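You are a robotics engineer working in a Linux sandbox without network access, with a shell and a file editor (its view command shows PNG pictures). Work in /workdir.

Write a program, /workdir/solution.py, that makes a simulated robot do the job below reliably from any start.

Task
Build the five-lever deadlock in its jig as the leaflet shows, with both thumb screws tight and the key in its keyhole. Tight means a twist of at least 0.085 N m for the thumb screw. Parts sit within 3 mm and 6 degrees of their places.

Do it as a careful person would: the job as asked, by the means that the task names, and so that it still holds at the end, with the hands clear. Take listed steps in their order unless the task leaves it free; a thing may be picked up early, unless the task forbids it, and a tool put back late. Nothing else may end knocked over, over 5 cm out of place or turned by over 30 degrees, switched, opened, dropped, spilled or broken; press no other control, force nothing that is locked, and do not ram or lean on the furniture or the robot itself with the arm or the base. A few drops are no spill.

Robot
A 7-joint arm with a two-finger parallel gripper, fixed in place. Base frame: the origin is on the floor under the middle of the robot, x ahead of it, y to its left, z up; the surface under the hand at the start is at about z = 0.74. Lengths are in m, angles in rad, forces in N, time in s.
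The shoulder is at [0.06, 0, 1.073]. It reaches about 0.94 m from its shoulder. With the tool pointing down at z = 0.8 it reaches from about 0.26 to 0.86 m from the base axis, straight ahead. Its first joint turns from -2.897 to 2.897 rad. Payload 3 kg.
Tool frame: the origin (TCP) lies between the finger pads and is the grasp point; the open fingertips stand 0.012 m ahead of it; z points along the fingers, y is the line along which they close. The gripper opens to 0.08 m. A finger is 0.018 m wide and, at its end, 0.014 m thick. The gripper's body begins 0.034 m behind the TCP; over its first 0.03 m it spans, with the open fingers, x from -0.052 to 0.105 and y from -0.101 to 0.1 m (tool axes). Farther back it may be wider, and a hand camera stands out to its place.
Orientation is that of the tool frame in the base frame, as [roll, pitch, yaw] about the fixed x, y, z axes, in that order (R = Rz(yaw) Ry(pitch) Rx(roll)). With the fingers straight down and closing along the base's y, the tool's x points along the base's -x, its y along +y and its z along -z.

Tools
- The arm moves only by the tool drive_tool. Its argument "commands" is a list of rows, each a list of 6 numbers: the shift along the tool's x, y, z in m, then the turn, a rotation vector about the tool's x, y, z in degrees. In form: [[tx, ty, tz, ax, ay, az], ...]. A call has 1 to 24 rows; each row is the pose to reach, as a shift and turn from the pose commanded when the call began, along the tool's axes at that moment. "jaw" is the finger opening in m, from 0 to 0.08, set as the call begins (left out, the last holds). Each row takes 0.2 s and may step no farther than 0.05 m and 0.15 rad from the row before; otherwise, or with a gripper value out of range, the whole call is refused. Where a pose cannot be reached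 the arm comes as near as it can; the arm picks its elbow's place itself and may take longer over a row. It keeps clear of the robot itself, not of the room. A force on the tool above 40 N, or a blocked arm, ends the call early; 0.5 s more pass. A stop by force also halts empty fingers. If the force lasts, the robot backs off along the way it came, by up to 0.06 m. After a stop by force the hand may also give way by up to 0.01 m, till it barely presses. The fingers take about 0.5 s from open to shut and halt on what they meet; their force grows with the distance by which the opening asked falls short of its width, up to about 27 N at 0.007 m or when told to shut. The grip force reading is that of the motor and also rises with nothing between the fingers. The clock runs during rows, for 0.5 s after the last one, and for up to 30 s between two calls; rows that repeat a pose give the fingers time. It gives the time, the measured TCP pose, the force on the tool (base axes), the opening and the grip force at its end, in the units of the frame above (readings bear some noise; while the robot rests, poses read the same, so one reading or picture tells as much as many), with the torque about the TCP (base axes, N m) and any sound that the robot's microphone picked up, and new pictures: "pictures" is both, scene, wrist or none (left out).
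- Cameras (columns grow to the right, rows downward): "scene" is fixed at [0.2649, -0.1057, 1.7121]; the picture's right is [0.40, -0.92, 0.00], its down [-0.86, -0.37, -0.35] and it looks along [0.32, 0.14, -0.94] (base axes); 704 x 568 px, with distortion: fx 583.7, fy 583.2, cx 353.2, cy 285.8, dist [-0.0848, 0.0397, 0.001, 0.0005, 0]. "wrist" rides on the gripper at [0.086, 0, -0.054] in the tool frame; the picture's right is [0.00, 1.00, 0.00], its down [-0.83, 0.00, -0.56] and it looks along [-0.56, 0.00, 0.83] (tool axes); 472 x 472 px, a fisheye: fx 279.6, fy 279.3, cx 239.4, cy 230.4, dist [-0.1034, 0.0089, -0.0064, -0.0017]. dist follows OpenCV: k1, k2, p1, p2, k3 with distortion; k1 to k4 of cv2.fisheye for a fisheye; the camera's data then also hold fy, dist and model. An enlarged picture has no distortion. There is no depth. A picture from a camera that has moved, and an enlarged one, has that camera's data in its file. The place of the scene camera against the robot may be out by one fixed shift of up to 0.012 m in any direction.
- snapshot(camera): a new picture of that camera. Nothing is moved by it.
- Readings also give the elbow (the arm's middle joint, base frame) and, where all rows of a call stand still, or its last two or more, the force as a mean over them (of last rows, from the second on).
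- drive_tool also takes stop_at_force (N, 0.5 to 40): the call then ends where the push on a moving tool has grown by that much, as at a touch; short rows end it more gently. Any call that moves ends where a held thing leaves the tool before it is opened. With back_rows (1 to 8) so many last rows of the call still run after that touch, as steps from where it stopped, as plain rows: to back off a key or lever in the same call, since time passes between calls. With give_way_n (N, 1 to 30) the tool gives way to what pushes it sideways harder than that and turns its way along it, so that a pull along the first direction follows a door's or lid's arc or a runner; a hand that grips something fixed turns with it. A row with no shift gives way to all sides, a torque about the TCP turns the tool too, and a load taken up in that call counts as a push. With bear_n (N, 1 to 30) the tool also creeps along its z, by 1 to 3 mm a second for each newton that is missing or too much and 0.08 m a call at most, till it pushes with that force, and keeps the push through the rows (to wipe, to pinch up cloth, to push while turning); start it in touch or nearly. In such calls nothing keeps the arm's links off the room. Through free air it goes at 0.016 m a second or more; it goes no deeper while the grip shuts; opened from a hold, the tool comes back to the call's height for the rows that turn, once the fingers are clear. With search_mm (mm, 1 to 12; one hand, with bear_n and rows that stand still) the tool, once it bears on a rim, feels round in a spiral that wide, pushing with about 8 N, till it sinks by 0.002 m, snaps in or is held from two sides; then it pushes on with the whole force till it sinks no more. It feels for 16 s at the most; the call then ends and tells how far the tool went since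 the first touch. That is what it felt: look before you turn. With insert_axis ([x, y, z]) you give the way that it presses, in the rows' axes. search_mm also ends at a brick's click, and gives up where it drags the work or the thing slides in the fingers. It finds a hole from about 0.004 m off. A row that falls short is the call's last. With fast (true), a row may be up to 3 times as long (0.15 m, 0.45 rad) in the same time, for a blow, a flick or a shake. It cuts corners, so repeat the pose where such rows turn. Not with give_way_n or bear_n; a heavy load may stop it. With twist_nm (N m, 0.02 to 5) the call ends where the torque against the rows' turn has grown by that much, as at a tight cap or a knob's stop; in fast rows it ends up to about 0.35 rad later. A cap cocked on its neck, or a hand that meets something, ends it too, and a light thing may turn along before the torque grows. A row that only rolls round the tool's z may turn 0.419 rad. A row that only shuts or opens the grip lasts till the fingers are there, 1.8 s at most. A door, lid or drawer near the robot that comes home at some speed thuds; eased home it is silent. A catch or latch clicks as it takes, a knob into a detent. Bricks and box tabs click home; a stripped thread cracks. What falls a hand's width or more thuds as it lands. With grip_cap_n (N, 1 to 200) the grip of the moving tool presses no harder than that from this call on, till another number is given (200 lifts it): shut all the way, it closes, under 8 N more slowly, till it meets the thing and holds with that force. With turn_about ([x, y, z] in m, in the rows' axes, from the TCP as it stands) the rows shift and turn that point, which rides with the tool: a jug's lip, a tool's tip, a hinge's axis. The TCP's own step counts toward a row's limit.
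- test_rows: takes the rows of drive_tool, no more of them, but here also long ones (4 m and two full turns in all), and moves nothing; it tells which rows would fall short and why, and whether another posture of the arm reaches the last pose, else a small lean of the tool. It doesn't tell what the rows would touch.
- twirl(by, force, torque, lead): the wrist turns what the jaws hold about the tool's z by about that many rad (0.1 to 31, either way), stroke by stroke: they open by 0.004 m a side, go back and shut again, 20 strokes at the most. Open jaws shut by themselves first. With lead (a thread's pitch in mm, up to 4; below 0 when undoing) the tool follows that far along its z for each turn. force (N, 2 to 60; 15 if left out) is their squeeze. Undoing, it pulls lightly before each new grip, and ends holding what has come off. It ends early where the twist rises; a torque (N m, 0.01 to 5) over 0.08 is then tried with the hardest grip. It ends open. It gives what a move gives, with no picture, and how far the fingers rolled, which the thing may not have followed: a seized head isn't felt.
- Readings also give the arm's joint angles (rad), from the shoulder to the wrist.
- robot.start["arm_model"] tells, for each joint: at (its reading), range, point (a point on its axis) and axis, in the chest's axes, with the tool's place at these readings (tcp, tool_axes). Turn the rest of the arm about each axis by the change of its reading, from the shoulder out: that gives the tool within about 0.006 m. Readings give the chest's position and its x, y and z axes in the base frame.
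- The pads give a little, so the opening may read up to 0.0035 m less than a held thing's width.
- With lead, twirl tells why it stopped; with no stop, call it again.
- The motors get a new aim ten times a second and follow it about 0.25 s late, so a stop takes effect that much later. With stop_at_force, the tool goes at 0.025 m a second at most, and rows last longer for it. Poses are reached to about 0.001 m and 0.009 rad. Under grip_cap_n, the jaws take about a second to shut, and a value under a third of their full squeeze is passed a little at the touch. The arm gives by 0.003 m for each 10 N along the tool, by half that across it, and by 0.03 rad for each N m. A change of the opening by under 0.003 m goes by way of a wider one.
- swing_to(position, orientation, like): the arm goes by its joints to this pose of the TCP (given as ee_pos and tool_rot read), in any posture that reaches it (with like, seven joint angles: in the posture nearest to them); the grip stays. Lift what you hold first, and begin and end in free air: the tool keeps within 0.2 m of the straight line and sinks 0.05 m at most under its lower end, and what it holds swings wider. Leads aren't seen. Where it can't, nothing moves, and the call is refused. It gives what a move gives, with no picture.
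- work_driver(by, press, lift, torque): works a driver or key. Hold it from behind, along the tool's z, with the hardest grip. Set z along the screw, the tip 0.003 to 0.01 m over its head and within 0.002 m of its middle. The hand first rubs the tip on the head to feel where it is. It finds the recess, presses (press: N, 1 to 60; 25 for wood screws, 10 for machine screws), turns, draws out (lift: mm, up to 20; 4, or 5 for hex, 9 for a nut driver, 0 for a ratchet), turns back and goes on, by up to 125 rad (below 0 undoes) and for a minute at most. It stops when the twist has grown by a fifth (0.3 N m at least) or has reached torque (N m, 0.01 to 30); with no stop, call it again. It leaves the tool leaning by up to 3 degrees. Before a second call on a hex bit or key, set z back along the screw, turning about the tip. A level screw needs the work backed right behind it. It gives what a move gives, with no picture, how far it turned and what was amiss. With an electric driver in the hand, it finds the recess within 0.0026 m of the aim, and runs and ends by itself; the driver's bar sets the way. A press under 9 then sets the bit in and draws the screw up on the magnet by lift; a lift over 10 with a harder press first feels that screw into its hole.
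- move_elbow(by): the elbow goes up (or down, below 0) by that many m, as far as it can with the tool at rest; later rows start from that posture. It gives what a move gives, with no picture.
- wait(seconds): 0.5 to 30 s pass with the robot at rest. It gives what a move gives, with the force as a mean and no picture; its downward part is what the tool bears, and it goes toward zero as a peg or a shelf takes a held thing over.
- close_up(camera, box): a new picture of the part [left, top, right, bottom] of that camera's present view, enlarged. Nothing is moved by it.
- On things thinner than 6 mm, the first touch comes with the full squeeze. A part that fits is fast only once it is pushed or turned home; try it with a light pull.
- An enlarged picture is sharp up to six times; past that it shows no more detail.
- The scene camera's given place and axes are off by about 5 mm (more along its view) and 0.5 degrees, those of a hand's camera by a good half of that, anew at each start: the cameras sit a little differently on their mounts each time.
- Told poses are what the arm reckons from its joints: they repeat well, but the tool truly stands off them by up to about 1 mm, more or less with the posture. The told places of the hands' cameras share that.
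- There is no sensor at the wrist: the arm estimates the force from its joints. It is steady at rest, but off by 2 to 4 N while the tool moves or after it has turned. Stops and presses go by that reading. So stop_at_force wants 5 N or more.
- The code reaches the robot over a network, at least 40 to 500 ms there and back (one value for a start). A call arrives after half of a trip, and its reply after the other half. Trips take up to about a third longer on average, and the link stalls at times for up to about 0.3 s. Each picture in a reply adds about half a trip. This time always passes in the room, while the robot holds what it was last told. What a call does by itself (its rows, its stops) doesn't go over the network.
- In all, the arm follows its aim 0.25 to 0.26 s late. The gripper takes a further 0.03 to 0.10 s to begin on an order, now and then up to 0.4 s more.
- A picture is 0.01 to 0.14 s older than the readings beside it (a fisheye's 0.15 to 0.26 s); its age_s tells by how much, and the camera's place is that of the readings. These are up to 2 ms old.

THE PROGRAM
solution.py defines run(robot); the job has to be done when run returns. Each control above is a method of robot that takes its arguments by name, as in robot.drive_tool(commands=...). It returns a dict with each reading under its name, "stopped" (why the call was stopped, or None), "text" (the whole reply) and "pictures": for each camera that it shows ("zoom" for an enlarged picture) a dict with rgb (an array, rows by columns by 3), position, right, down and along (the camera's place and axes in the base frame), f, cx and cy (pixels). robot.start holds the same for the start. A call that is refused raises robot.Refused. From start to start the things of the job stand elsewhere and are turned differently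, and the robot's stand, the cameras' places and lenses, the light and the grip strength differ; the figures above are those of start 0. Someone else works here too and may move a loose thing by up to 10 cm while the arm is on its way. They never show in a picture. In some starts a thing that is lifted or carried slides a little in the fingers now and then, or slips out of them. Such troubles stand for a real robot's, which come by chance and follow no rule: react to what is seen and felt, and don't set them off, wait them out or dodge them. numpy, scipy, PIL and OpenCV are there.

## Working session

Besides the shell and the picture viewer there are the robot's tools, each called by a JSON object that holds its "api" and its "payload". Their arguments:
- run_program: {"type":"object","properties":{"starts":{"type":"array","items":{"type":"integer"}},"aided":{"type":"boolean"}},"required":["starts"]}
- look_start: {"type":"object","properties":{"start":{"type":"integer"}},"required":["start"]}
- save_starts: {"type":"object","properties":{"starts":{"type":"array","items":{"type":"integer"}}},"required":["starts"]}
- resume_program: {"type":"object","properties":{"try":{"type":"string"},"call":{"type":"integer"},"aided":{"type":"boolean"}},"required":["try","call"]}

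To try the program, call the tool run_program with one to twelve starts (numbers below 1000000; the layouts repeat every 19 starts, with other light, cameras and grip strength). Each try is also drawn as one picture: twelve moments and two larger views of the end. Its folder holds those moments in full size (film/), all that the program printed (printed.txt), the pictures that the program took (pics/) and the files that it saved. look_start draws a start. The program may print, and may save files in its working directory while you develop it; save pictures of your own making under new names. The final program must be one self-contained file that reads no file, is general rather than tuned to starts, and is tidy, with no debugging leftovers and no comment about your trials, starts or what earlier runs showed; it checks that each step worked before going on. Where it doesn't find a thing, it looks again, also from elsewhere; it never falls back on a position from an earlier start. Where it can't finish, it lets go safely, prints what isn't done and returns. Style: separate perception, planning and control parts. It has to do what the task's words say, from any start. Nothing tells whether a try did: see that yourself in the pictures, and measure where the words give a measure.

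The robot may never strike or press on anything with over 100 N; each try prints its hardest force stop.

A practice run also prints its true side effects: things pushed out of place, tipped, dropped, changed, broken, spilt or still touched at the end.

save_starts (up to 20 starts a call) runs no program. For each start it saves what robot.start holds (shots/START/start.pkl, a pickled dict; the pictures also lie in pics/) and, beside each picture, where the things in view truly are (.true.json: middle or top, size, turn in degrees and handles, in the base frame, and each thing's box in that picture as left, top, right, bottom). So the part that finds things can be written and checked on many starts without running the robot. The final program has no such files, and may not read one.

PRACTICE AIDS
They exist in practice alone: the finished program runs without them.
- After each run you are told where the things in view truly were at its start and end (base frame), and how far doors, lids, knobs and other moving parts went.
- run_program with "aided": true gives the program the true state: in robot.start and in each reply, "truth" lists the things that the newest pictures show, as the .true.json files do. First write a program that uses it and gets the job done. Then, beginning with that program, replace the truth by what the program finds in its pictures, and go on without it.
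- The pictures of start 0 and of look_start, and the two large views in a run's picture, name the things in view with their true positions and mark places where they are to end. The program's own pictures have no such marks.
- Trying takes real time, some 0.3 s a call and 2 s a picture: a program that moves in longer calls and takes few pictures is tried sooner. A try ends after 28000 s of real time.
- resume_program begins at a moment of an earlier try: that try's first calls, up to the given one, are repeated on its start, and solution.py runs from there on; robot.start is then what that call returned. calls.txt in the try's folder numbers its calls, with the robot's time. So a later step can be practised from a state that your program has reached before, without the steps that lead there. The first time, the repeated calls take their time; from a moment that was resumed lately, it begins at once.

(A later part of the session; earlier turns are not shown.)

```bash
cd /workdir && cat src/f_job.py
```

```text
# =============================================================================
# The job
# =============================================================================


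class Displaced(Mishap):
    """What has been built is not seen where it should be."""


class Scout:
    """Moves the hand about the station to look, and keeps the world up to date."""

    CERTAIN = 0.55   # the quality of a sighting that ends a search
    FOUND = 0.42     # the least that is believed after a close look
    LIKELY = 0.3     # the least that is believed from afar
    POSSIBLE = 0.15  # the least that is worth a close look when nothing better is seen

    def __init__(self, arm, cameras, world):
        self.arm, self.cameras, self.world = arm, cameras, world

    def travel(self, tool, gap=None, load=None, without=()):
        corners = plan_route(self.world, self.arm.aim, tool, gap or self.arm.gap, load, without)
        self.arm.move(*corners, gap=gap, rest=2, stride=25 if load else 40)

    def stand_back(self):
        self.travel(tool_pose(self.world.place(0, -80, 260), self.world.facing), gap=80)

    def tend_elbow(self):
        if abs(self.arm.joints[2]) > 0.5:
            self.stand_back()
            if abs(self.arm.joints[2]) > 0.3:
                self.arm.straighten_elbow()

    def find_station(self):
        """By the scene camera; the arm steps aside if it hides too much."""
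        arm = self.arm
        high = raised(arm.pose, max(BENCH_HEIGHT + 360 - arm.pose[2, 3], 0))
        arm.move(high, gap=80)
        for aside in (0, 35, 70, 35, 0, -35, -70):
            arm.move(turn(EZ, aside) @ high)
            self.world.station = find_station(self.cameras.overview())
            if self.world.station is not None:
                self.world.leaflet = Thing(LEAFLET, self.world.station @ shift(0, 170, BENCH_TOP))
                arm.move(turn(EZ, aside / 2) @ high, high, tool_pose(self.world.place(0, -40, 350), self.world.facing))
                return
        raise Trouble("the jig cannot be found")

    def calibrate(self):
        """Finds the jig exactly, and how the hand camera and the fingers truly sit on the wrist."""
        world, cameras = self.world, self.cameras
        for turned in (0, -20, 20):
            self.tend_elbow()
            self.travel(viewpoint(world.place(15, 0), world.facing + turned, cameras.mount, 300, 15))
            cameras.bench_colour = bench_colour(cameras.look(world.place(15, 0), 220).rgb)
            offset = find_pads(cameras.look_at_pads())
            if offset is not None:
                cameras.mount = shift(*-offset) @ cameras.mount
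            view = cameras.look(world.place(15, 0), 125)
            world.station = find_jig(view, world.station)
            middle, views = world.place(15, 0), []
            for yaw in (-90, 0, 160, 90):
                self.travel(viewpoint(middle, heading(middle) + yaw + turned / 2, cameras.mount, 210, 22))
                views.append(cameras.look(middle, 100))
            jig, correction = calibrate(world.station, views)
            NOTE("jig", jig, views, self)
            if jig.edges > 0.55 and jig.faces > 0.7:
                cameras.mount = cameras.mount @ correction
                offset = find_pads(cameras.look_at_pads())
                NOTE(f"offset {offset} z {jig.pose[2, 3]:.1f}")
                if offset is not None and np.linalg.norm(offset * (1, 1, 0.3)) < 1.5:
                    world.station, cameras.mount = raised(jig.pose, offset[2]), shift(z=-offset[2]) @ cameras.mount
                    cameras.bench_colour = cameras.bench_colour * shade(jig, views)
                    return
        raise Trouble("the hand camera cannot make out the jig")

    def seek(self, part, views, plane, half_size, tumbled, ignored=()):
        """Searches a level rectangle. A part that has tumbled may also lie on top of others."""
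        world, found = self.world, []
        for uncovered in ([], [other for other in world.sightings if other.shape is not part.shape])[:1 + tumbled]:
            chart = Chart(views, plane, half_size, [*world.cutouts(*uncovered), *ignored])
            if part is LEVER_KEY:
                holder = world.station @ shift(*KEY_HOLDER, TRAY_TOP)
                found.append(fit(KEY, holder, chart.views_of(holder[:3, 3], 40), world.scenery(),
                                 slack((2, 2, 1), (2, 2, 5)), 4))
                if found[-1].quality > 0.4:
                    break
            found.append(search(part, chart, world.scenery(), tumbled=tumbled))
            NOTE(("survey " if len(views) > 2 else "around ") + part.name, found[-1], chart.views_of(found[-1].middle, 30)[:2], self)
            if found[-1].quality > self.CERTAIN:
                break
        return best_of(found)

    def survey(self, aside=0, missed=None, false_leads=()):
        """Looks for all loose parts from high up; if one is missed, also for those that have tumbled."""
        world, views = self.world, []
        for x in (-200, 0, 200):
            self.travel(tool_pose(world.place(0.8 * x + aside / 2, -abs(aside), 330), world.facing), gap=80)
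            views += [self.cameras.look(world.place(x, y - abs(aside) / 2), 135) for y in (-190, 0, 190)]
        world.leaflet = find_leaflet(views, world.station) or world.leaflet
        world.sightings = {part: world.sightings[part] for part in world.built}
        rounds = [(False, self.CERTAIN), (True, self.LIKELY)] if missed else [(False, self.LIKELY)]
        for (tumbled, least), part in product(rounds, EASIEST_TO_SEE_FIRST):
            if part not in world.sightings:
                ignored = false_leads if part is missed else ()
                found = self.seek(part, views, world.station @ shift(z=-4), (350, 300), tumbled, ignored)
                if found.quality > (self.POSSIBLE if tumbled and part is missed else least):
                    world.sightings[part] = found

    def views_of(self, point, radius, turned=0, distance=175):
        tools = plan_views(self.world, point, self.cameras.mount, turned, distance)
        views = []
        for tool in sorted(tools, key=lambda tool: separation(self.arm.pose, tool)[1]):
            self.travel(tool, gap=80)
            views.append(self.cameras.look(point, radius))
        return views

    def inspect(self, part, turned=0):
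        """A close look from two sides at where the part is thought to be."""
        world, last = self.world, self.world.sightings[part]
        views = self.views_of(last.middle, part.shape.radius + 14, turned)
        if not views:
            return None
        chart = Chart(views, shift(*last.middle[:2], last.bottom), [part.shape.radius + 25] * 2)
        found = search(part, chart, world.scenery(part), world.likely_poses(part))
        found = fit(part.shape, found.pose, views, world.scenery(part), slack((2, 2, 2), (4, 4, 4)), 2)
        NOTE("inspect " + part.name, found, views, self)
        if found.tilt < 2.5 and part is not LEVER_KEY:
            found = found.levelled()
        return found if found.quality * above_ground(found, world.scenery(), views[0]) > self.FOUND else None

    def look_around(self, part):
        """Searches within a hand's span of where the part was last seen."""
        world = self.world
        middle = np.r_[world.sightings.pop(part).middle[:2], world.station[2, 3] - 4]
        views = self.views_of(middle, part.shape.radius + 105, distance=290)
        found = views and self.seek(part, views, shift(*middle), [part.shape.radius + 115] * 2, tumbled=True)
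        if found and found.quality > self.LIKELY:
            world.sightings[part] = found

    def locate(self, part):
        """Finds the part exactly, searching ever more widely and from new places if it is not where it was."""
        world, false_leads = self.world, []
        for widening, turned in enumerate((0, 30, -30, 60, -60, 15)):
            if widening == 1 and part in world.sightings:
                self.look_around(part)
            elif widening:
                self.survey(turned, part, false_leads[1:] if widening > 3 else ())
            if part in world.sightings:
                found = self.inspect(part, turned)
                if found:
                    world.sightings[part] = found
                    return
                false_leads.append(world.sightings[part])
        raise Trouble(f"the {part.name} cannot be found")


class Fitter:
    """Handles the parts. While one is in the fingers, held is that part in the tool frame."""

    CLEARLY_SEEN = 0.35    # the share of a part's edges that a single view has to bear out

    def __init__(self, arm, cameras, world, travel):
        self.arm, self.cameras, self.world, self.travel = arm, cameras, world, travel
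        self.transfer = self.held = None
        self.refusals = Counter()

    def check_hold(self):
        """Sees how the part sits in the fingers; gives how far it has slid since the last look."""
        part, before = self.transfer.part, self.held
        view = self.cameras.look(apply(self.arm.pose, before.middle), part.shape.radius + 8)
        found = find_in_hand(before, view, self.world.scenery(part))
        NOTE("in hand " + part.name, Sighting(part.shape, view.tool @ found.pose, found.edges, found.faces), [view], self, view.tool @ before.pose, view.tool)
        if found.edges < self.CLEARLY_SEEN:
            raise Mishap(f"the {part.name} does not sit in the fingers as it should")
        self.held = found
        return np.linalg.norm(found.pose[:3, 3] - before.pose[:3, 3])

    def pick(self, transfer):
        arm, world, part = self.arm, self.world, transfer.part
        seen, up = world.sightings[part], approach(transfer.source @ transfer.grip)
        world.tried_grips.append(transfer.source @ transfer.grip)
        self.travel(shift(*30 * up) @ transfer.source @ transfer.grip, gap=transfer.opening)
        view = self.cameras.look(seen.middle, part.shape.radius + 8)
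        now = fit(part.shape, seen.pose, [view], world.scenery(part), slack((2, 2, 0.1), (0.1, 0.1, 2)), 4)
        NOTE("hover " + part.name, now, [view], self, seen.pose, view.tool)
        if now.edges < self.CLEARLY_SEEN or np.linalg.norm(now.middle - seen.middle) > 3:
            raise Mishap(f"the {part.name} is no longer where it was")
        source = shift(*now.middle - seen.middle) @ transfer.source
        tool = source @ transfer.grip
        arm.move(shift(*20 * up) @ tool, rest=0)
        if arm.ease_to(shift(*3 * up) @ tool, 4) and arm.ease_to(tool, 1.2):
            arm.settle(tool, 0.6, tries=2)
        if separation(arm.pose, tool)[0] > 2:
            raise Mishap(f"the fingers cannot get at the {part.name}")
        arm.relax()
        self.transfer, self.held = transfer, Thing(part.shape, inverse(arm.pose) @ source)
        for squeeze in (arm.GENTLE_SQUEEZE, arm.FULL_SQUEEZE):
            arm.grip(squeeze)
            NOTE("gripped", None, [], self, tool)
            if abs(arm.gap - transfer.pinch.width + 0.8) > 2.8:
                self.let_go(source)
                raise Mishap(f"the fingers have missed the {part.name}")
        self.try_lightly(up)
        arm.move(shift(*20 * up) @ arm.aim, stride=6, rest=2)
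        self.check_hold()

    def try_lightly(self, up):
        """Begins the lift with a light pull, and lets go of a part that does not come along."""
        arm, part, start = self.arm, self.transfer.part, self.arm.pose
        arm.move(shift(*6 * up) @ start, stride=3.5)
        if separation(arm.pose, start)[0] < 1.8:
            self.refusals[part] += 1
            arm.aim = shift(*6 * up) @ start
            arm.move(start)
            self.let_go(self.transfer.source)
            raise (Mishap if self.refusals[part] < 3 else Trouble)(f"the {part.name} is stuck fast")

    def let_go(self, pose):
        """Opens the fingers and draws them back. The part is expected to come to rest at pose."""
        arm, transfer = self.arm, self.transfer
        self.world.sightings[transfer.part] = Sighting(transfer.part.shape, pose)
        self.transfer = self.held = None
        arm.relax()
        arm.set_gap(max(transfer.release_gap, arm.gap + 6))
        arm.move(shift(*25 * approach(arm.aim)) @ arm.aim, stride=8, rest=0)

    def set_down(self, tool):
        """Carries the part to this tool pose, or till it rests on something above it, and lets go."""
        self.travel(raised(tool, 20), load=self.held, without=[self.transfer.part])
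        self.arm.ease_to(tool)
        self.let_go(self.arm.pose @ self.held.pose)

    def set_aside(self, transfer):
        self.pick(transfer)
        tool = transfer.goal @ inverse(self.held.pose)
        self.set_down(raised(tool, self.least_fall(tool, transfer.fall + 3) - 0.5))

    def least_fall(self, tool, longest):
        world, part = self.world, self.transfer.part
        fall = least_fall(world, tool, self.transfer.release_gap, world.obstacles(part), longest, world.AMPLE)
        if fall is None:
            raise Mishap(f"the {part.name} sits too awkwardly in the fingers")
        return fall

    def line_up(self):
        """The tool pose that seats the held part, by a picture from here of what it goes into."""
        world, part = self.world, self.transfer.part
        base = world.base_of(part)
        view = self.cameras.look(base.middle, base.shape.radius + 5)
        others = [thing for thing in world.cutouts(part) if thing is not base]
        others.append(Thing(part.shape, view.tool @ self.held.pose))
        seen = fit(base.shape, base.pose, [view], others, slack((1.5, 1.5, 0.3), (0.1, 0.1, 0.4)), 3)
        NOTE("base", seen, [view], self, base.pose, view.tool)
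        if seen.edges < 0.7 * self.CLEARLY_SEEN:
            raise Displaced(f"the place for the {part.name} is not where it was")
        return seen.pose @ inverse(base.pose) @ self.transfer.goal @ inverse(self.held.pose)

    def insert(self, transfer):
        arm, part = self.arm, transfer.part
        self.pick(transfer)
        self.travel(raised(transfer.goal, part.entry + 8) @ inverse(self.held.pose), load=self.held, without=[part])
        self.check_hold()
        for nudge in (0, 0, 0.7, -0.7, 1.4, -1.4):
            tool = self.line_up()
            tool = shift(*nudge * unit(np.cross(tool[:3, 1], EZ))) @ tool
            fall = min(self.least_fall(tool, part.fall + 1.5), part.fall + 0.3)
            arm.ease_to(raised(tool, part.entry + 4), 4)
            arm.ease_to(raised(tool, part.entry + 1))
            arm.settle(raised(tool, part.entry + 1))
            NOTE("above", None, [], self, tool)
            arm.feel_way_to(raised(tool, fall))
            NOTE(f"down {fall:.1f} {arm.held_up}", None, [], self, tool)
            height = arm.pose[2, 3] - tool[2, 3]
            arm.relax()
            slid = self.check_hold()
            if height < part.fall + 0.7 and (slid < 1.2 or part.entry - height > 6 + slid):
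                self.let_go(transfer.goal)
                return
            arm.move(raised(arm.aim, part.entry + 8 - height), stride=5, rest=2)
            self.check_hold()
        raise Mishap(f"the {part.name} does not go in")

    def push(self, push):
        arm = self.arm
        self.travel(raised(push.path[0], 20), gap=1)
        arm.ease_to(push.path[0], 4)
        if separation(arm.pose, push.path[0])[0] > 3:
            raise Mishap(f"the fingers cannot get at the {push.part.name}")
        arm.push_along(push.path)
        self.world.sightings[push.part] = Sighting(push.part.shape, push.goal)
        arm.move(raised(arm.aim, 30), stride=8, rest=0)

    def recover(self):
        """After a mishap: a part still held goes back to where it came from, and the hand draws off."""
        arm, transfer = self.arm, self.transfer
        if transfer and (arm.gap < 0.3 * transfer.pinch.width - 1 or arm.squeeze < 2):
            fallen = arm.pose @ self.held.pose
            fallen[2, 3] = transfer.source[2, 3]
            self.world.sightings[transfer.part] = Sighting(transfer.part.shape, fallen)
            self.transfer = self.held = None
        if not self.transfer:
            if arm.shut:
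                arm.set_gap(arm.gap + 6)
            arm.move(shift(*25 * approach(arm.aim)) @ arm.aim, stride=8)
        elif separation(arm.pose, transfer.source @ transfer.grip)[0] < 8:
            self.let_go(transfer.source)
        else:
            self.set_down(raised(transfer.source @ transfer.grip, 0.5))


class Screwer:
    """Turns a thumb screw that stands in its hole."""

    PITCH = 0.8
    TORQUE = 0.12    # N m, safely above the 0.085 that counts as tight
    RUN_UP = 1.2     # the wrist feels the seat only if the screw comes to it running freely, so it starts that high

    def __init__(self, arm, world, travel):
        self.arm, self.world, self.travel = arm, world, travel

    def strokes(self, tool, descent):
        """Turns the screw under the tool as far as takes it down by descent, or up if that is below zero."""
        arm, degrees = self.arm, 360 * abs(descent) / self.PITCH
        count = int(degrees / STROKE) + 1
        forth, back = (0, SCREW_GAP) if descent > 0 else (SCREW_GAP, 0)
        for _ in range(count):
            arm.settle(tool, 0.7)
            arm.roll(tool, 0, degrees / count, forth)
            arm.roll(tool, degrees / count, 0, back)
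        arm.set_gap(SCREW_GAP)

    def tighten(self, screw, height):
        """Turns the screw down from that height above its seat. True if the torque was felt.

        Should that have been a false stop, the last strokes go the rest of the way, till the fingers slip.
        """
        arm, tool = self.arm, plan_twirl(self.world, screw)
        self.travel(raised(tool, 18), gap=SCREW_GAP)
        if not arm.ease_to(tool, 4):
            raise Mishap(f"the fingers cannot get at the {screw.name}")
        self.strokes(tool, height - self.RUN_UP)
        turns, felt = arm.twirl(3, self.TORQUE, self.PITCH)
        NOTE(f"twirl h{height:.2f} {turns * self.PITCH:.2f} {felt}", None, [], self, tool)
        arm.move(raised(arm.aim, 12), gap=SCREW_GAP, stride=6, rest=0)
        arm.centre_wrist()
        arm.move(raised(tool, 12))
        if arm.ease_to(tool, 4):
            self.strokes(tool, max(self.RUN_UP - turns * self.PITCH, 0) + 0.3)
        arm.move(raised(tool, 25), stride=8, rest=0)
        return felt


class Job:
    TRIES = 24      # steps for one part
    PATIENCE = 6    # how often the same mishap may befall it

    def __init__(self, robot):
        self.arm = Arm(robot)
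        self.cameras, self.world = Cameras(robot, self.arm), World(self.arm.kinematics)
        self.scout = Scout(self.arm, self.cameras, self.world)
        self.fitter = Fitter(self.arm, self.cameras, self.world, self.scout.travel)
        self.screwer = Screwer(self.arm, self.world, self.scout.travel)
        self.torque_felt, self.presses = {screw: [] for screw in THUMB_SCREWS}, Counter()

    def plan(self, part):
        """The next step toward seating the part: it goes in, or it or a thing in its way is set aside."""
        world = self.world
        if part in (*STACK, SPACER_PLATE) and world.hangs_on_pivot(part) and self.presses[part] < 3:
            self.presses[part] += 1
            return self.fitter.push, plan_press(world, part)
        transfer = plan_insertion(world, part, world.sightings[part].pose)
        if is_free(transfer):
            return self.fitter.insert, transfer
        for _ in range(3):
            mover = transfer.blockers[0] if transfer else part
            if mover is not part:
                self.scout.locate(mover)
            transfer = ParkingPlanner(world, mover, world.sightings[mover].pose).best(mover is part)
            if not transfer or is_free(transfer):
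                break
        strained = is_free(transfer) and transfer.cost > 40 and is_far(world.sightings[mover])
        drag = (strained or not is_free(transfer)) and plan_drag(world, mover)
        if drag:
            return self.fitter.push, drag
        if is_free(transfer):
            return self.fitter.set_aside, transfer
        raise Mishap(f"the hand cannot get at the {mover.name}")

    def advance_screw(self, screw):
        """The same for a screw that stands in its hole."""
        world, felt = self.world, self.torque_felt[screw]
        down = bool(felt) and world.is_seated(screw)
        if down and (felt[-1] or len(felt) >= 3):
            return True
        felt.append(self.screwer.tighten(screw, 0.4 if down else world.offset(screw)[2]))
        world.sightings[screw] = Sighting(SCREW, world.seat(screw))
        return False

    def advance(self, part):
        """Looks at the part and takes the step that it needs; True once it needs none."""
        self.scout.tend_elbow()
        self.scout.locate(part)
        if part.round and self.world.is_seated(part, part.fall):
            return self.advance_screw(part)
        if not self.world.is_seated(part):
            action, plan = self.plan(part)
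            action(plan)
        elif part is DEAD_BOLT and self.world.offset(part)[0] < -0.6:
            self.fitter.push(plan_throw(self.world))
        else:
            return True
        return False

    def mount(self, part):
        mishaps = Counter()
        for _ in range(self.TRIES):
            try:
                if self.advance(part):
                    NOTE("seat " + part.name, self.world.sightings[part], [], self, self.world.seat(part), self.world.station)
                    self.world.built.append(part)
                    return
            except Mishap as mishap:
                NOTE(f"MISHAP {mishap}")
                mishaps[str(mishap)] += 1
                if mishaps[str(mishap)] > self.PATIENCE:
                    raise
                self.make_safe()
                if isinstance(mishap, Displaced) and BOLT_KEEP in self.world.built:
                    self.restore(COVER_PLATE if COVER_PLATE in self.world.built else LOCK_CASE)
        raise Trouble(f"the {part.name} will not go in")

    def restore(self, part):
        """Looks at a part again that has been built, and puts it back if it has left its seat."""
        world = self.world
        contents = [other for other in world.built if part is LOCK_CASE and other not in (LOCK_CASE, BOLT_KEEP)]
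        world.built = [other for other in world.built if other not in (part, *contents)]
        for other in contents:
            del world.sightings[other]
        self.mount(part)
        world.built += contents
        world.sightings.update({other: Sighting(other.shape, world.seat(other)) for other in contents})

    def make_safe(self):
        for _ in range(3):
            with suppress(Mishap):
                self.fitter.recover()
                return
        raise Trouble("the hand cannot be got free")

    def build(self):
        self.scout.find_station()
        self.scout.calibrate()
        self.scout.survey()
        for part in LEAFLET_ORDER:
            self.mount(part)
        self.scout.stand_back()

    def give_up(self, reason):
        print(f"Stopped: {reason}.")
        if self.world.station is not None:
            with suppress(Trouble, Mishap):
                self.make_safe()
                self.scout.stand_back()

    def report(self):
        missing = [part.name for part in LEAFLET_ORDER if part not in self.world.built]
        print(f"Not fitted: {', '.join(missing)}." if missing else "The lock is built.")
        for screw, felt in self.torque_felt.items():
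            if screw in self.world.built and not felt[-1]:
                print(f"The {screw.name} is down and turned as hard as the fingers can, but its torque was not felt.")


def run(robot):
    job = Job(robot)
    try:
        job.build()
    except (Trouble, Mishap) as reason:
        job.give_up(reason)
    job.report()
```

```bash
cd /workdir && cat src/d_plan.py | head -300
```

```text
# =============================================================================
# Planning
# =============================================================================

DOWN = frame(np.diag([-1.0, 1.0, -1.0]))
WRIST_MIDDLE = 45.0    # the tool's yaw against the arm's heading with the last joint in mid range
NEEDED_ROOM = 1.2      # between the fingers and what they must not touch
KEY_PLAY = 3.5         # how many degrees the key can lean in its holder
SCREW_GAP = 24.0       # the opening with which the fingers go round a screw's head
STROKE = 160.0         # how many degrees they turn it at a time


class Trouble(Exception):
    """The job cannot go on."""


class Mishap(Exception):
    """Something went amiss that a fresh look and a new try may put right."""


def tool_pose(position, yaw, pointing=-EZ):
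    return shift(*position) @ swing(-EZ, pointing) @ turn(EZ, yaw) @ DOWN


def leaning(bearing, degrees):
    """The direction that is so many degrees off straight down, toward that bearing."""
    return apply(turn(EZ, bearing) @ turn(EY, -degrees), -EZ)


def tool_yaw(tool):
    """The tool's yaw, counted so that the wrist can go from any value to any other."""
    middle = heading(tool[:3, 3]) + WRIST_MIDDLE
    return middle + wrap(heading(-(swing(tool[:3, 2], -EZ) @ tool)[:3, 0]) - middle)


def raised(pose, height):
    return shift(z=height) @ pose


def line(start, end, stride, degrees):
    """Poses on the straight way from start to end, at most that far apart."""
    a, b = (np.r_[pose[:3, 3], tool_yaw(pose), pose[:3, 2]] for pose in (start, end))
    turning = abs(b[3] - a[3]) + 1.5 * angle(a[4:], b[4:])
    count = int(max(np.linalg.norm(b[:3] - a[:3]) / stride, turning / degrees)) + 1
    return [tool_pose(p[:3], p[3], unit(p[4:])) for p in np.linspace(a, b, count + 1)[1:]]


class Kinematics:
    """The arm's postures with the elbow straight up."""

    JOINT_MARGIN = 0.15
    LEAST_ELBOW_BEND = 0.6

    def __init__(self, model, chest, tool):
        self.rest, self.tool = np.array(model["at"]), tool
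        self.low, self.high = (np.array(model["range"]) + (self.JOINT_MARGIN, -self.JOINT_MARGIN)).T
        self.low[3] = self.LEAST_ELBOW_BEND
        self.points = apply(chest, 1000 * np.array(model["point"]))
        self.axes = unit(np.array(model["axis"]) @ chest[:3, :3].T)

    def forward(self, joints):
        """The tool's pose, and a point and a direction for each joint."""
        motion, points, axes = np.eye(4), [], []
        for point, axis, change in zip(self.points, self.axes, joints - self.rest):
            points.append(apply(motion, point))
            axes.append(motion[:3, :3] @ axis)
            rotation = cv2.Rodrigues(axis * change)[0]
            motion = motion @ frame(rotation, point - rotation @ point)
        return motion @ self.tool, np.array(points), np.array(axes)

    def solve(self, tool):
        """Joint angles that reach the pose well inside their ranges, or None."""
        azimuth = heading(tool[:3, 3] - self.points[0])
        joints = np.radians([azimuth, 30, 0, 110, 0, 40, azimuth - tool_yaw(tool)])
        free = [0, 1, 3, 4, 5, 6]
        for _ in range(25):
            pose, points, axes = self.forward(joints)
            miss = step_between(pose, tool) * (1, 1, 1, 300, 300, 300)
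            if np.linalg.norm(miss) < 1:
                return joints if np.all((self.low < joints) & (joints < self.high)) else None
            slopes = np.c_[np.cross(axes, pose[:3, 3] - points), 300 * axes][free]
            step = np.linalg.solve(slopes @ slopes.T + 30 * np.eye(6), slopes @ miss)
            joints[free] += step / max(1, np.abs(step).max() / 0.5)
        return None


class World:
    """What is known of the things round the jig."""

    AMPLE = 6.0           # more room than this makes no difference
    HAND_MARGIN = 3.0     # the hand's body keeps that much farther off than the fingers

    def __init__(self, kinematics):
        self.kinematics = kinematics
        self.station = self.leaflet = None
        self.sightings, self.built, self.tried_grips = {}, [], []

    def place(self, x, y, z=0.0):
        return apply(self.station, (x, y, z))

    @property
    def facing(self):
        """The tool yaw at which the hand camera looks toward the leaflet."""
        return heading(self.station[:3, 1])

    def base_of(self, part):
        """The thing whose pose tells where this part belongs."""
        if part in (LOCK_CASE, BOLT_KEEP):
            return Thing(JIG, self.station)
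        return self.sightings[COVER_PLATE if part.shape in (SCREW, KEY) else LOCK_CASE]

    def seat(self, part):
        base = self.base_of(part)
        return shift(*base.pose[:2, 3], self.station[2, 3]) @ turn(EZ, heading(base.pose[:3, 0])) @ part.seat

    def likely_poses(self, part):
        """Where the part was last thought to be, and its seat if it may have fallen into that."""
        last, due = self.sightings[part], next(other for other in LEAFLET_ORDER if other not in self.built)
        near = part is due and np.linalg.norm(self.offset(part)[:2]) < 15
        return [last.pose, self.seat(part)] if near else [last.pose]

    def offset(self, part):
        """How far from its seat the part was seen, in the seat's axes."""
        return apply(inverse(self.seat(part)), self.sightings[part].middle) - part.shape.middle

    def hangs_on_pivot(self, plate):
        off = inverse(self.seat(plate)) @ self.sightings[plate].pose
        return np.linalg.norm(off[:2, 3]) < 2 and off[2, 3] < plate.fall and separation(off, np.eye(4))[1] < 25

    def is_seated(self, part, highest=1.3):
        seat, seen = self.seat(part), self.sightings[part]
        *aside, above = self.offset(part)
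        turned = 0 if part.round else separation(seat, seen.pose)[1]
        return np.linalg.norm(aside) < 2.5 and -2 < above < highest and seen.tilt < 3 + highest and turned < 5

    def scenery(self, *without):
        """The things that may bear or hide a part."""
        return [*[Thing(shape, self.station) for shape in FURNITURE], *self.cutouts(*without)]

    def cutouts(self, *without):
        """The things that could be mistaken for a part."""
        return [self.leaflet, *[seen for part, seen in self.sightings.items() if part not in without]]

    def obstacles(self, *without):
        return [Thing(NEIGHBOURS, self.station), Thing(LEAFLET, self.leaflet.pose @ shift(y=-6)),
                *self.scenery(*without)]

    def vacant(self, part, poses):
        """Those of these poses in the station at which the part would meet no other."""
        things = [Thing(part.shape, self.station @ pose) for pose in poses]
        return [thing.pose for thing in things if all(other.clearance(thing, 4) >= 4 for other in self.cutouts(part))]

    def room(self, tool, gap, things, load=None, out_of_reach=-np.inf):
        """The room that each thing leaves to the hand, and to its load (a Thing in the tool frame)."""
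        bodies = [(Thing(fingers(round(gap)), tool), 0), (Thing(HAND, tool), self.HAND_MARGIN)]
        if load:
            bodies.append((Thing(load.shape, tool @ load.pose), 0))
        joints = self.kinematics.solve(tool)
        if joints is not None:
            bodies.append((Thing(WRIST, shift(*self.kinematics.forward(joints)[1][5])), self.HAND_MARGIN))
        elif out_of_reach < 0:
            return np.full(len(things), out_of_reach)
        most = out_of_reach if joints is None else self.AMPLE
        return np.array([min(thing.clearance(body, margin + most) - margin for body, margin in bodies)
                         for thing in things])


def lifted(world, tool, gap, load, height):
    """The tool pose, raised if need be till fingers and load are that high above the jig."""
    lowest = min(Thing(fingers(round(gap)), tool).bottom, Thing(HAND, tool).bottom,
                 Thing(load.shape, tool @ load.pose).bottom if load else np.inf)
    return raised(tool, max(world.station[2, 3] + height - lowest, 0))


CARRY_HEIGHTS = 40, 60, 85, 130


def plan_route(world, start, end, gap, load=None, without=()):
    """Corners of a free way: up, across and down, drawing back from the leaflets if need be."""
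    things = world.obstacles(*without)

    def drawn_back(tool):
        x, y, z = apply(inverse(world.station), tool[:3, 3])
        return frame(tool[:3, :3], world.place(np.clip(x, -170, 170), min(y, 0), z))

    def drawn_in(tool):
        return frame(tool[:3, :3], world.place(*apply(inverse(world.station), tool[:3, 3]) * (0.85, 1, 1)))

    def room(corners):
        return min(world.room(tool, gap, things, load, out_of_reach=0.5).min()
                   for a, b in zip(corners, corners[1:]) for tool in line(a, b, 20, 10))

    routes = []
    for height, detours in product(CARRY_HEIGHTS, ([], [drawn_back], [drawn_in, drawn_back])):
        up, over = (lifted(world, tool, gap, load, height) for tool in (start, end))
        corners = [up, *[detour(up) for detour in detours], *[detour(over) for detour in detours[::-1]], over]
        routes.append((room(corners), [*corners, end]))
        if routes[-1][0] >= world.AMPLE - 1:
            break
    best_room, corners = max(routes, key=lambda route: route[0])
    if best_room < 0:
        raise Mishap("there is no free way for the hand")
    return corners


def viewpoint(point, yaw, mount, distance, slant, lean=0):
    """The tool pose at which the hand camera sees the point from that far and slant degrees off the vertical.

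    The fingers point away from the robot by lean degrees, which lengthens the reach.
    """
    eye = point + distance * apply(turn(EZ, yaw) @ turn(EY, -slant), EZ)
    return tool_pose(eye, yaw, leaning(heading(point), lean)) @ shift(*-mount[:3, 3])


def plan_views(world, point, mount, turned, distance):
    """Two free tool poses from which the hand camera sees the point from different sides."""
    stances = (0, 27, 0), (40, 27, 0), (0, 32, 10), (20, 40, 18), (100, 27, 0), (40, 48, 26), (100, 48, 26)
    things, tools = world.obstacles(), []
    for side in (-1, 1):
        options = (viewpoint(point, world.facing + swerve + side * 45, mount, distance + back, slant, lean)
                   for back, slant, lean in stances for swerve in (turned, turned / 2, 0, -side * 20))
        tools += [next((tool for tool in options if world.room(tool, 80, things).min() >= world.AMPLE), None)]
    return [tool for tool in tools if tool is not None]


@dataclass(eq=False)
class Transfer:
    """grip: the tool's pose in the part's frame; the part is let go by fall above goal."""

    part: Part
    pinch: Pinch
    grip: np.ndarray
    source: np.ndarray
    goal: np.ndarray
    cost: float
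    opening: float = 0.0
    fall: float = 0.0
    blockers: tuple = ()

    @property
    def release_gap(self):
        return self.pinch.width + 6


def is_free(transfer):
    return transfer is not None and not transfer.blockers


def approach(tool):
    """The way up that passes between the open fingers."""
    return unit(EZ - tool[:3, 1] * tool[2, 1])


def grips(pinch, pose):
    """Tool poses in the frame of a part that lies at pose. A slanted hand holds with its pads' lower corner."""
    pointing = EY if pinch.axis[2] else -EZ
    for closing, tilt, skew in product((pinch.axis, -pinch.axis), pinch.tilts, pinch.skews):
        square = frame(np.column_stack([np.cross(closing, pointing), closing, pointing]), pinch.point)
        grip = square @ turn(EX, skew) @ turn(EY, tilt)
        slope, _, steepness = (pose @ grip)[2, :3]
        if steepness < -0.55:
            aside = np.clip(15 * slope, -4.5, 4.5) if tilt else 0
            corner = abs(slope) * (PAD_HALF_WIDTH - abs(aside)) if tilt else 0
            lower_side = abs(np.sin(np.radians(skew))) * pinch.width / 2
            yield grip @ shift(aside, 0, (corner - pinch.depth) / steepness + lower_side - FINGERTIP)


def bite(pinch, grip):
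    """How far behind the fingertips the part is held, on the side where that is less."""
    if pinch.straight:
        return pinch.depth
    return FINGERTIP - apply(inverse(grip), pinch.point)[2] - abs(grip[:3, 2] @ pinch.axis) * pinch.width / 2


def spins(part, pose):
    """The poses that come to the same for this part; a round part that lies has its y axis level."""
    if not part.round:
        return [pose]
    level = pose @ turn(EZ, heading(pose[2, :2]))
    return [level @ turn(EZ, d) for d in range(0, 360, 20 if abs(pose[2, 2]) > 0.95 else 180)]


def least_fall(world, tool, gap, things, longest, out_of_reach=-np.inf):
    """By how much the tool has to stay above this pose for the fingers to open freely; None if by too much."""
    fall = 0.0
    while fall <= longest:
        lack = NEEDED_ROOM - world.room(raised(tool, fall), gap, things, out_of_reach=out_of_reach).min()
        if lack <= 0:
            return fall
        fall += max(lack, 0.2)
    return None


class TransferPlanner:
    """Finds the easiest way to take a part from source to one of some goals."""

    SOFT_TOUCH = 2.2    # room is measured with the fingers that much higher, as they may brush what the part lies on
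    SHORTLIST = 12
```

```bash
cd /workdir && cat src/d_plan.py | tail -n +301
```

```text
    def __init__(self, world, part, source, pinches=None):
        self.world, self.part, self.source, self.pinches = world, part, source, pinches or part.pinches
        self.things = np.array(world.obstacles(part))
        loose = {seen: other for other, seen in world.sightings.items() if other not in world.built}
        self.owners = np.array([loose.get(thing) for thing in self.things])
        self.fixed = np.array([owner in (None, LEVER_KEY) for owner in self.owners])
        self.picks = {}

    def best(self, goals, longest_fall, final=False):
        feasible = {}
        for transfer in sorted(self._candidates(goals, final), key=lambda candidate: candidate.cost):
            if id(transfer.grip) not in feasible and self._assess(transfer, longest_fall, final):
                feasible[id(transfer.grip)] = transfer
            if sum(not option.blockers for option in feasible.values()) >= self.SHORTLIST:
                break
        return min(feasible.values(), key=lambda option: option.cost, default=None)

    def _candidates(self, goals, final):
        part = self.part
        sources = spins(part, self.source)
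        sources = sources[:(len(sources) + 1) // 2]
        if part is LEVER_KEY:
            sources += [sources[0] @ turn(EY, lean) for lean in (KEY_PLAY, -KEY_PLAY)]
        for (rank, pinch), source in product(enumerate(self.pinches), sources):
            for grip in grips(pinch, source) if pinch.final or not final else ():
                if bite(pinch, grip) < 1:
                    continue
                cost = (3 * rank if pinch.final else self._weakness(pinch, grip)) + self._strain(source @ grip)
                cost += sum(8 for tool in self.world.tried_grips if max(separation(tool, source @ grip)) < 6)
                for k, goal in enumerate(goals):
                    for spun in spins(part, goal):
                        if (spun @ grip)[2, 2] < 0:
                            yield Transfer(part, pinch, grip, source, spun, cost + 0.2 * k + self._strain(spun @ grip))

    def _weakness(self, pinch, grip):
        off_centre = np.linalg.norm((pinch.point - self.part.shape.middle)[:2])
        return 6 + 30 * abs(grip[2, 1]) + 0.15 * off_centre + 6 * max(3.5 - bite(pinch, grip), 0)

    @staticmethod
    def _strain(tool):
        """Grows with the hand's lean, with the wrist's roll, and as the hand camera sinks toward the bench."""
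        roll = tool_yaw(tool) - heading(tool[:3, 3]) - 20
        return (angle(tool[:3, 2], -EZ) / 25) ** 2 + (roll / 100) ** 2 + 40 * min(tool[2, 0], 0) ** 4

    def _pick_room(self, tool, width):
        """The opening that leaves most room to come down and to close, and that room."""
        key = tool.round(2).tobytes()
        if key not in self.picks:
            options, shut = [], self.world.room(raised(tool, self.SOFT_TOUCH), width, self.things) + NEEDED_ROOM
            for spare in (14, 9, 5):
                things = [*self.things, Thing(self.part.shape, self.source)]
                *room, own = np.min([self.world.room(shift(*back * approach(tool)) @ tool, width + spare, things)
                                     for back in (self.SOFT_TOUCH, 20)], axis=0)
                room = np.minimum([min(room[0], own), *room[1:]], shut)
                options.append((width + spare, room))
                if room.min() >= spare / 2 - 2 or room.min() < -8:
                    break
            self.picks[key] = max(options, key=lambda option: option[1].min().round(1))
        return self.picks[key]

    def _assess(self, transfer, longest_fall, final):
        """Fills in the transfer's details; False if something fixed is in its way."""
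        transfer.opening, pick_room = self._pick_room(transfer.source @ transfer.grip, transfer.pinch.width)
        lack = max(NEEDED_ROOM - pick_room[self.fixed].min(), 0)
        if lack > (0 if final else NEEDED_ROOM):
            return False
        tool, gap = transfer.goal @ transfer.grip, transfer.release_gap
        transfer.fall = least_fall(self.world, tool, gap, self.things[self.fixed], longest_fall)
        if transfer.fall is None:
            return False
        release_room = self.world.room(raised(tool, transfer.fall), gap, self.things)
        landed = Thing(self.part.shape, transfer.goal)
        landing_room = [self.world.AMPLE if fixed else thing.clearance(landed, self.world.AMPLE)
                        for thing, fixed in zip(self.things, self.fixed)]
        room = np.min([pick_room, release_room, landing_room], axis=0)
        transfer.blockers = tuple(self.owners[(room < 1.5) & ~self.fixed])
        transfer.cost += 20 * len(transfer.blockers) + 25 * lack + 0.3 * transfer.fall
        transfer.cost += 0.5 * (self.world.AMPLE - np.clip([pick_room, release_room], 0, self.world.AMPLE)).sum()
        return True


def parking_spot(world, part, now):
    """The free place on the bench in front of the jig that is nearest to where the part is now."""
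    wanted = part.shape.radius + 35
    others = [thing for thing in world.scenery(part) if thing.shape is not BENCH]
    spots = [world.place(x, y, BENCH_TOP) for x in range(-200, 201, 25) for y in range(-240, -99, 20)]
    spots = [spot for spot in spots if np.linalg.norm(spot[:2]) > 420 and np.linalg.norm(spot - now) > 25]
    return min(spots, key=lambda spot: (-min(thing.distance(spot[None], wanted) for thing in others),
                                        np.linalg.norm(spot - now) + 3 * max(np.linalg.norm(spot[:2]) - 620, 0)))


def free_rests(world, part):
    """For each rest on the tray: the free poses in which a plate can lie on it."""
    if part is COVER_PLATE:
        rests = [shift(x, y + 31, REST_TOP) @ turn(EZ, 90) for x, y in LEVER_RESTS if y < 50]
    else:
        rests = [shift(x, y, REST_TOP) for x, y in LEVER_RESTS]
    return [world.vacant(part, [rest @ turn(EZ, yaw) @ shift(-part.shape.middle[0]) for yaw in (0, 180)])
            for rest in rests]


def brink_poses(world, seen):
    """Poses over a tray's front edge, from which the bolt topples by a quarter turn toward its underside."""
    roll, poses = 180 if seen.tilt > 135 else 90 * np.sign(seen.pose[2, 1]), []
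    for x, yaw in product((-150, 180), (0, 180)):
        attitude = turn(EZ, yaw) @ turn(EX, roll)
        low, high = Thing(seen.shape, attitude).box
        if attitude[1, 2] > -0.5:
            poses.append(world.station @ shift(x, TRAY_FRONT + 5 - high[1], TRAY_TOP - low[2]) @ attitude)
    return poses


def bench_poses(seen, spot, tilt):
    """Poses at this spot in which the part is righted but for that tilt, from which it can topple into place."""
    axes, poses = [unit(np.cross(seen.pose[:3, 2], EZ))], []
    if seen.tilt > 150 > tilt:
        axes = [sign * seen.pose[:3, k] for k in (0, 1) for sign in (1, -1)]
    for axis, yaw in product(axes, (0, 45, -45, 90, -90, 135, -135, 180)):
        attitude = turn(EZ, yaw) @ turn(axis, seen.tilt - tilt) @ frame(seen.pose[:3, :3]) @ shift(*-seen.shape.middle)
        poses.append(raised(shift(*spot) @ attitude, -Thing(seen.shape, attitude).bottom))
    return poses


class ParkingPlanner:
    """Finds a transfer to a rest or to the free bench; the part is righted as far as the hand can do it in one go."""

    TOPPLING_TILTS = 55, 70, 78

    def __init__(self, world, part, source, pinches=None):
        self.world, self.part, self.seen = world, part, Thing(part.shape, source)
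        self.planner = TransferPlanner(world, part, source, pinches)

    def best(self, wanted_next):
        part, tilt = self.part, self.seen.tilt
        if part.shape in (SCREW, KEY):
            ready = wanted_next and self._onto_bench(*[0] * part.round, 90, suits=self._goes_in_from)
            return ready or self._onto_bench(*[0] * part.round, 90, 110, tilt)
        if part is DEAD_BOLT and tilt > 60:
            return self.planner.best(brink_poses(self.world, self.seen), 3) or self._onto_bench(tilt)
        if part in (LOCK_CASE, BOLT_KEEP, DEAD_BOLT):
            return self._onto_bench(0, 20, 35, 90, 110, 120, tilt)
        if tilt < 100:
            upright = self._onto_rest(0 if wanted_next else 90) or self._onto_bench(0, 12, 30)
            return upright or self._turn_over() or self._onto_bench(tilt)
        return self._turn_over() or self._onto_bench(180, suits=self._turns_over_from) or self._onto_bench(180, tilt)

    def _turn_over(self):
        return self._onto_bench(*self.TOPPLING_TILTS, suits=self._topples)

    def _turns_over_from(self, pose):
        end_pinches = [pinch for pinch in self.part.pinches if pinch.straight]
        return is_free(ParkingPlanner(self.world, self.part, pose, end_pinches)._turn_over())

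    def _goes_in_from(self, pose):
        return is_free(plan_insertion(self.world, self.part, pose))

    def _topples(self, pose):
        """Whether a plate that stands on its edge leans far enough to fall onto its underside."""
        plate = Thing(self.part.shape, pose)
        return (plate.middle[2] - plate.bottom) / np.tan(np.radians(plate.tilt)) > 5

    def _onto_rest(self, least_way):
        def way_to(goals):
            return np.linalg.norm(apply(goals[0], self.part.shape.middle) - self.seen.middle)

        for goals in sorted(filter(None, free_rests(self.world, self.part)), key=way_to):
            transfer = self.planner.best(goals, 3) if way_to(goals) >= least_way else None
            if is_free(transfer) and self._goes_in_from(transfer.goal):
                return transfer
        return None

    def _onto_bench(self, *tilts_left, suits=lambda pose: True):
        spot = parking_spot(self.world, self.part, self.seen.middle)
        for tilt in (tilt for tilt in tilts_left if tilt < self.seen.tilt + 15 or tilt == 180):
            goals = list(filter(suits, bench_poses(self.seen, spot, tilt)))
            transfer = self.planner.best(goals, 16 if tilt in self.TOPPLING_TILTS else 8)
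            if transfer:
                return transfer
        return None


def plan_insertion(world, part, source):
    return TransferPlanner(world, part, source).best([world.seat(part)], part.fall, final=True)


@dataclass(eq=False)
class Push:
    """The shut fingers go through the tool poses of path, which should bring the part to goal."""

    part: Part
    path: list
    goal: np.ndarray


def fingertips_at(point, yaw, pointing=-EZ):
    """The tool pose at which the shut fingers stand on the point."""
    tool = tool_pose(point, yaw, pointing)
    corners = apply(tool, fingers(0).corners)
    return shift(*point - corners[corners[:, 2] < corners[:, 2].min() + 0.1].mean(0)) @ tool


def plan_throw(world):
    """Slides the bolt out by its stump, which the levers' gates take only at the full throw."""
    seat, behind_stump = world.seat(DEAD_BOLT), -6 - PAD_HALF_WIDTH
    stations = np.linspace(world.offset(DEAD_BOLT)[0] - 3, 0.8, 4)[[0, 1, 2, 3, 3]]
    return Push(DEAD_BOLT, [fingertips_at(apply(seat, (behind_stump + x, -5, 8)), world.facing + 90) for x in stations],
                seat)


def plan_press(world, plate):
    """Wiggles a plate that hangs on its pins down to its seat."""
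    seat, spot = world.seat(plate), (21, 0, LEVER_THICKNESS)
    start, end = apply(world.sightings[plate].pose, spot) + 4 * EZ, apply(seat, spot) - 1.5 * EZ
    points = np.linspace(start, end, int((start[2] - end[2]) / 1.2) + 3)
    points[1:-1] += np.outer(1.5 * (-1) ** np.arange(len(points) - 2), seat[:3, 1])
    return Push(plate, [fingertips_at(point, world.facing + 90) for point in points], seat)


def free_run(thing, way, others, longest):
    """How far the thing can slide that way before its lowest part meets another."""
    hull = apply(thing.pose, thing.shape.hull)
    feet = hull[hull[:, 2] < thing.bottom + 1.5] + 2 * EZ
    room = np.array([min(other.distance(feet + s * way, 0.5) for other in others) for s in range(longest)])
    return np.argmax(np.r_[room < room[0] - 0.5, True])


def is_far(thing):
    """Whether the arm has to lean the hand to reach it."""
    return np.linalg.norm(thing.middle[:2]) > 790


def touches(seen):
    """Tool poses at which the shut fingers rest on the thing, in its middle or on its near side."""
    outward = heading(seen.middle)
    for share, lean, yaw in product((0, 0.3), (0, 15, 28, 34, 40, 45), (0, 90, 45, -45)):
        spot = seen.middle - share * seen.shape.radius * leaning(outward, 90)
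        tool = fingertips_at(np.r_[spot[:2], seen.box[1][2]], outward + yaw, leaning(outward, lean))
        for _ in range(5):
            tool = raised(tool, -seen.clearance(Thing(fingers(0), tool), 5))
        yield tool


def plan_drag(world, part):
    """Bears on a part that is hard to grip and drags it toward the robot, or some other free way; or gives None."""
    seen, things = world.sightings[part], world.obstacles(part)
    ways = [leaning(world.facing + bearing, 90) for bearing in range(0, 360, 15)]
    runs = [way * free_run(seen, way, things, 60) for way in ways if way @ seen.middle < 0 or not is_far(seen)]
    tools = [tool for tool in touches(seen) if world.room(tool, 0, things).min() > 0.5]
    for run in sorted(runs, key=seen.middle.dot):
        steps = [shift(*share * run) for share in np.linspace(0, 1, int(np.linalg.norm(run) / 4) + 1)]
        for tool in tools if len(steps) > 3 else ():
            if world.room(steps[-1] @ raised(tool, 10), 0, things).min() > 0.5:
                path = [raised(tool, 3), tool, *[step @ raised(tool, -3) for step in steps]]
                return Push(part, path, steps[-1] @ seen.pose)
    return None


def plan_twirl(world, screw):
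    """The lowest tool pose over the screw at which the open fingers can go all the way round."""
    middle = apply(world.seat(screw), screw.pinches[0].point)
    tools = [tool_pose(middle + 6 * EZ, heading(middle) + yaw) for yaw in np.linspace(100, 100 - STROKE, 9)]
    falls = [least_fall(world, tool, SCREW_GAP, world.obstacles(screw), 6) for tool in tools]
    return raised(tools[0], max(6 if fall is None else fall for fall in falls))
```

```bash
cd /workdir && cat src/e_control.py
```

```text
# =============================================================================
# Control
# =============================================================================


class Bump(Mishap):
    """The arm was stopped by a force."""


class Arm:
    """Moves the tool. pose is where it was measured, aim where the last command should bring it in free air."""

    ROWS_PER_CALL = 20
    LEARNING = np.array([0.5, 0.5, 0.5, 0.2, 0.2, 0.2])    # the share of a miss that the next move makes up for
    TOUCH = 1.3                                            # a larger miss than this means that the tool is held up
    FIRM = 6.0                                             # and with this one it pushes with about 12 N
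    GENTLE_SQUEEZE, FULL_SQUEEZE = 7, 200                  # caps on the grip's force, in N

    def __init__(self, robot):
        self.robot, self.shut = robot, False
        self._note(robot.start)
        chest = frame(np.array(robot.start["chest axes"]).T, 1000 * np.array(robot.start["chest position"]))
        self.kinematics = Kinematics(robot.start["arm_model"], chest, self.pose)

    def _note(self, reply, aim=None):
        rotation = Rotation.from_euler("xyz", reply["tool_rot"]).as_matrix()
        self.pose = frame(rotation, 1000 * np.array(reply["ee_pos"]))
        self.force, self.joints = np.array(reply["contact_force"]), np.array(reply["joint angles"])
        self.gap, self.squeeze = 1000 * reply["finger_gap"], reply["grip_force"]
        self.aim = self.pose if aim is None or reply["stopped"] else aim
        miss = step_between(self.aim, self.pose)
        self.held_up = miss[2] > self.TOUCH
        if not self.held_up:
            self.aim = nudged(self.aim, self.LEARNING * miss)
        return reply

    def _call(self, control, aim=None, **arguments):
        try:
            return self._note(control(**arguments), aim)
        except self.robot.Refused as refusal:
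            raise Mishap(str(refusal)) from None

    def drive(self, poses, rest=1, gap=None, **options):
        """One row for each pose, then some at rest."""
        poses = [*poses, *[poses[-1]] * rest]
        if gap is not None:
            options["jaw"], self.shut = float(np.clip(gap, 0, 80)) / 1000, gap == 0
        for first in range(0, len(poses), self.ROWS_PER_CALL):
            batch = poses[first:first + self.ROWS_PER_CALL]
            steps = [step_between(np.eye(4), inverse(self.aim) @ pose) for pose in batch]
            rows = [[*(step[:3] / 1000).tolist(), *np.degrees(step[3:]).tolist()] for step in steps]
            stopped = self._call(self.robot.drive_tool, batch[-1], commands=rows, **options)["stopped"]
            if stopped:
                raise (Bump if "force" in stopped else Mishap)(stopped)
            if max(separation(self.pose, batch[-1])) > 15:
                self.aim = self.pose
                raise Mishap("the arm has fallen short")

    def move(self, *corners, stride=35.0, **options):
        legs = zip((self.aim, *corners), corners)
        self.drive([pose for start, end in legs for pose in line(start, end, stride, 7.5)], **options)

    def ease_to(self, target, stride=2.5):
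        """Goes there step by step; False if something holds the tool up on the way."""
        for pose in line(self.aim, target, stride, 5):
            try:
                self.drive([pose])
            except Bump:
                return False
            if self.held_up:
                return False
        return True

    def feel_way_to(self, target):
        """Lowers the tool; where a slope holds it up, it goes the way that the slope pushes it."""
        free = self.force
        for _ in range(3):
            arrived = self.ease_to(target, 2)
            push = (self.force - free) * (1, 1, 0)
            if arrived or np.linalg.norm(push) < 3 or self.pose[2, 3] < target[2, 3] + 1:
                return
            aside = shift(*0.6 * unit(push))
            target = aside @ target
            self.drive([aside @ self.pose])

    def push_along(self, path):
        """Goes through these poses till something resists firmly, then takes the push off."""
        for pose in path:
            self.drive([pose])
            self.aim = pose
            if separation(self.pose, pose)[0] > self.FIRM:
                break
        self.drive([shift(*2 * unit(path[0][:3, 3] - path[-1][:3, 3])) @ self.pose])

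    def settle(self, target, tolerance=0.35, tries=5):
        """Makes up for what friction has left undone of a move."""
        for _ in range(tries):
            if separation(self.pose, target)[0] < tolerance or not self.ease_to(target):
                break

    def relax(self):
        """Takes the push off whatever holds the tool up."""
        if self.held_up:
            self.drive([self.pose])

    def set_gap(self, gap, squeeze=FULL_SQUEEZE):
        self.drive([self.aim], rest=3, gap=gap, grip_cap_n=squeeze)

    def grip(self, squeeze):
        """Shuts the fingers, once more if a jolt has halted them."""
        for _ in range(2):
            with suppress(Bump):
                self.set_gap(0, squeeze)
                return

    def roll(self, tool, start, end, gap):
        """Sets the gap, then rolls round the z axis of this pose from one angle to another."""
        angles = np.linspace(start, end, int(abs(end - start) / 21) + 2)
        self.drive([self.aim] * 3 + [tool @ turn(EZ, d) for d in angles], gap=gap)

    def centre_wrist(self):
        self.roll(self.aim, 0, -np.degrees(self.joints[6]) - WRIST_MIDDLE, None)

    def straighten_elbow(self):
        joints = self.kinematics.solve(self.aim)
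        if joints is not None:
            angles = Rotation.from_matrix(self.aim[:3, :3]).as_euler("xyz")
            self._call(self.robot.swing_to, position=(self.aim[:3, 3] / 1000).tolist(), orientation=angles.tolist(),
                       like=joints.tolist())

    def twirl(self, most_turns, torque, lead):
        """Turns what stands between the fingers. Gives how many turns they made, and whether the torque was met."""
        reply = self._call(self.robot.twirl, by=2 * np.pi * most_turns, force=20, torque=torque, lead=lead)
        return reply["fingers rolled"] / (2 * np.pi), "torque asked for" in (reply["stopped"] or "")


class Cameras:
    """Takes enlarged pictures and turns them into views. mount is the hand camera's pose in the tool frame."""

    def __init__(self, robot, arm):
        self.robot, self.arm = robot, arm
        self.lenses = robot.start["pictures"]
        self.mount = inverse(arm.pose) @ camera_pose(self.lenses["wrist"])
        self.bench_colour = 1.0

    def _enlarge(self, camera, box):
        height, width = self.lenses[camera]["rgb"].shape[:2]
        box = np.clip(np.round(box), [0, 0, 40, 40], [width - 41, height - 41, width - 1, height - 1])
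        return self.robot.close_up(camera=camera, box=box.astype(int).tolist())["pictures"]["zoom"]

    def overview(self):
        picture = self._enlarge("scene", [0, 0, np.inf, np.inf])
        return View(picture, camera_pose(picture), bench_colour(picture["rgb"]))

    def look(self, point, radius):
        """What the hand camera shows within radius of the point."""
        lens = self.lenses["wrist"]
        matrix = np.array([[lens["f"], 0, lens["cx"]], [0, lens["fy"], lens["cy"]], [0, 0, 1]])
        rim = apply(inverse(self.arm.pose @ self.mount), point) + radius * np.array([EX, -EX, EY, -EY])
        pixels = cv2.fisheye.projectPoints(rim[None], np.zeros(3), np.zeros(3), matrix, np.array(lens["dist"]))[0][0]
        picture = self._enlarge("wrist", [*pixels.min(0), *pixels.max(0)])
        tool = self.arm.pose
        hand = Thing(fingers(round(self.arm.gap)), tool), Thing(PALM, tool)
        return View(picture, tool @ self.mount, self.bench_colour, tool, hand)

    def look_at_pads(self):
        views = [self.look(apply(self.arm.pose, (0, y, 3)), 22) for y in (-46, 46)]
        for view in views:
            view.hand = ()
        return views
```

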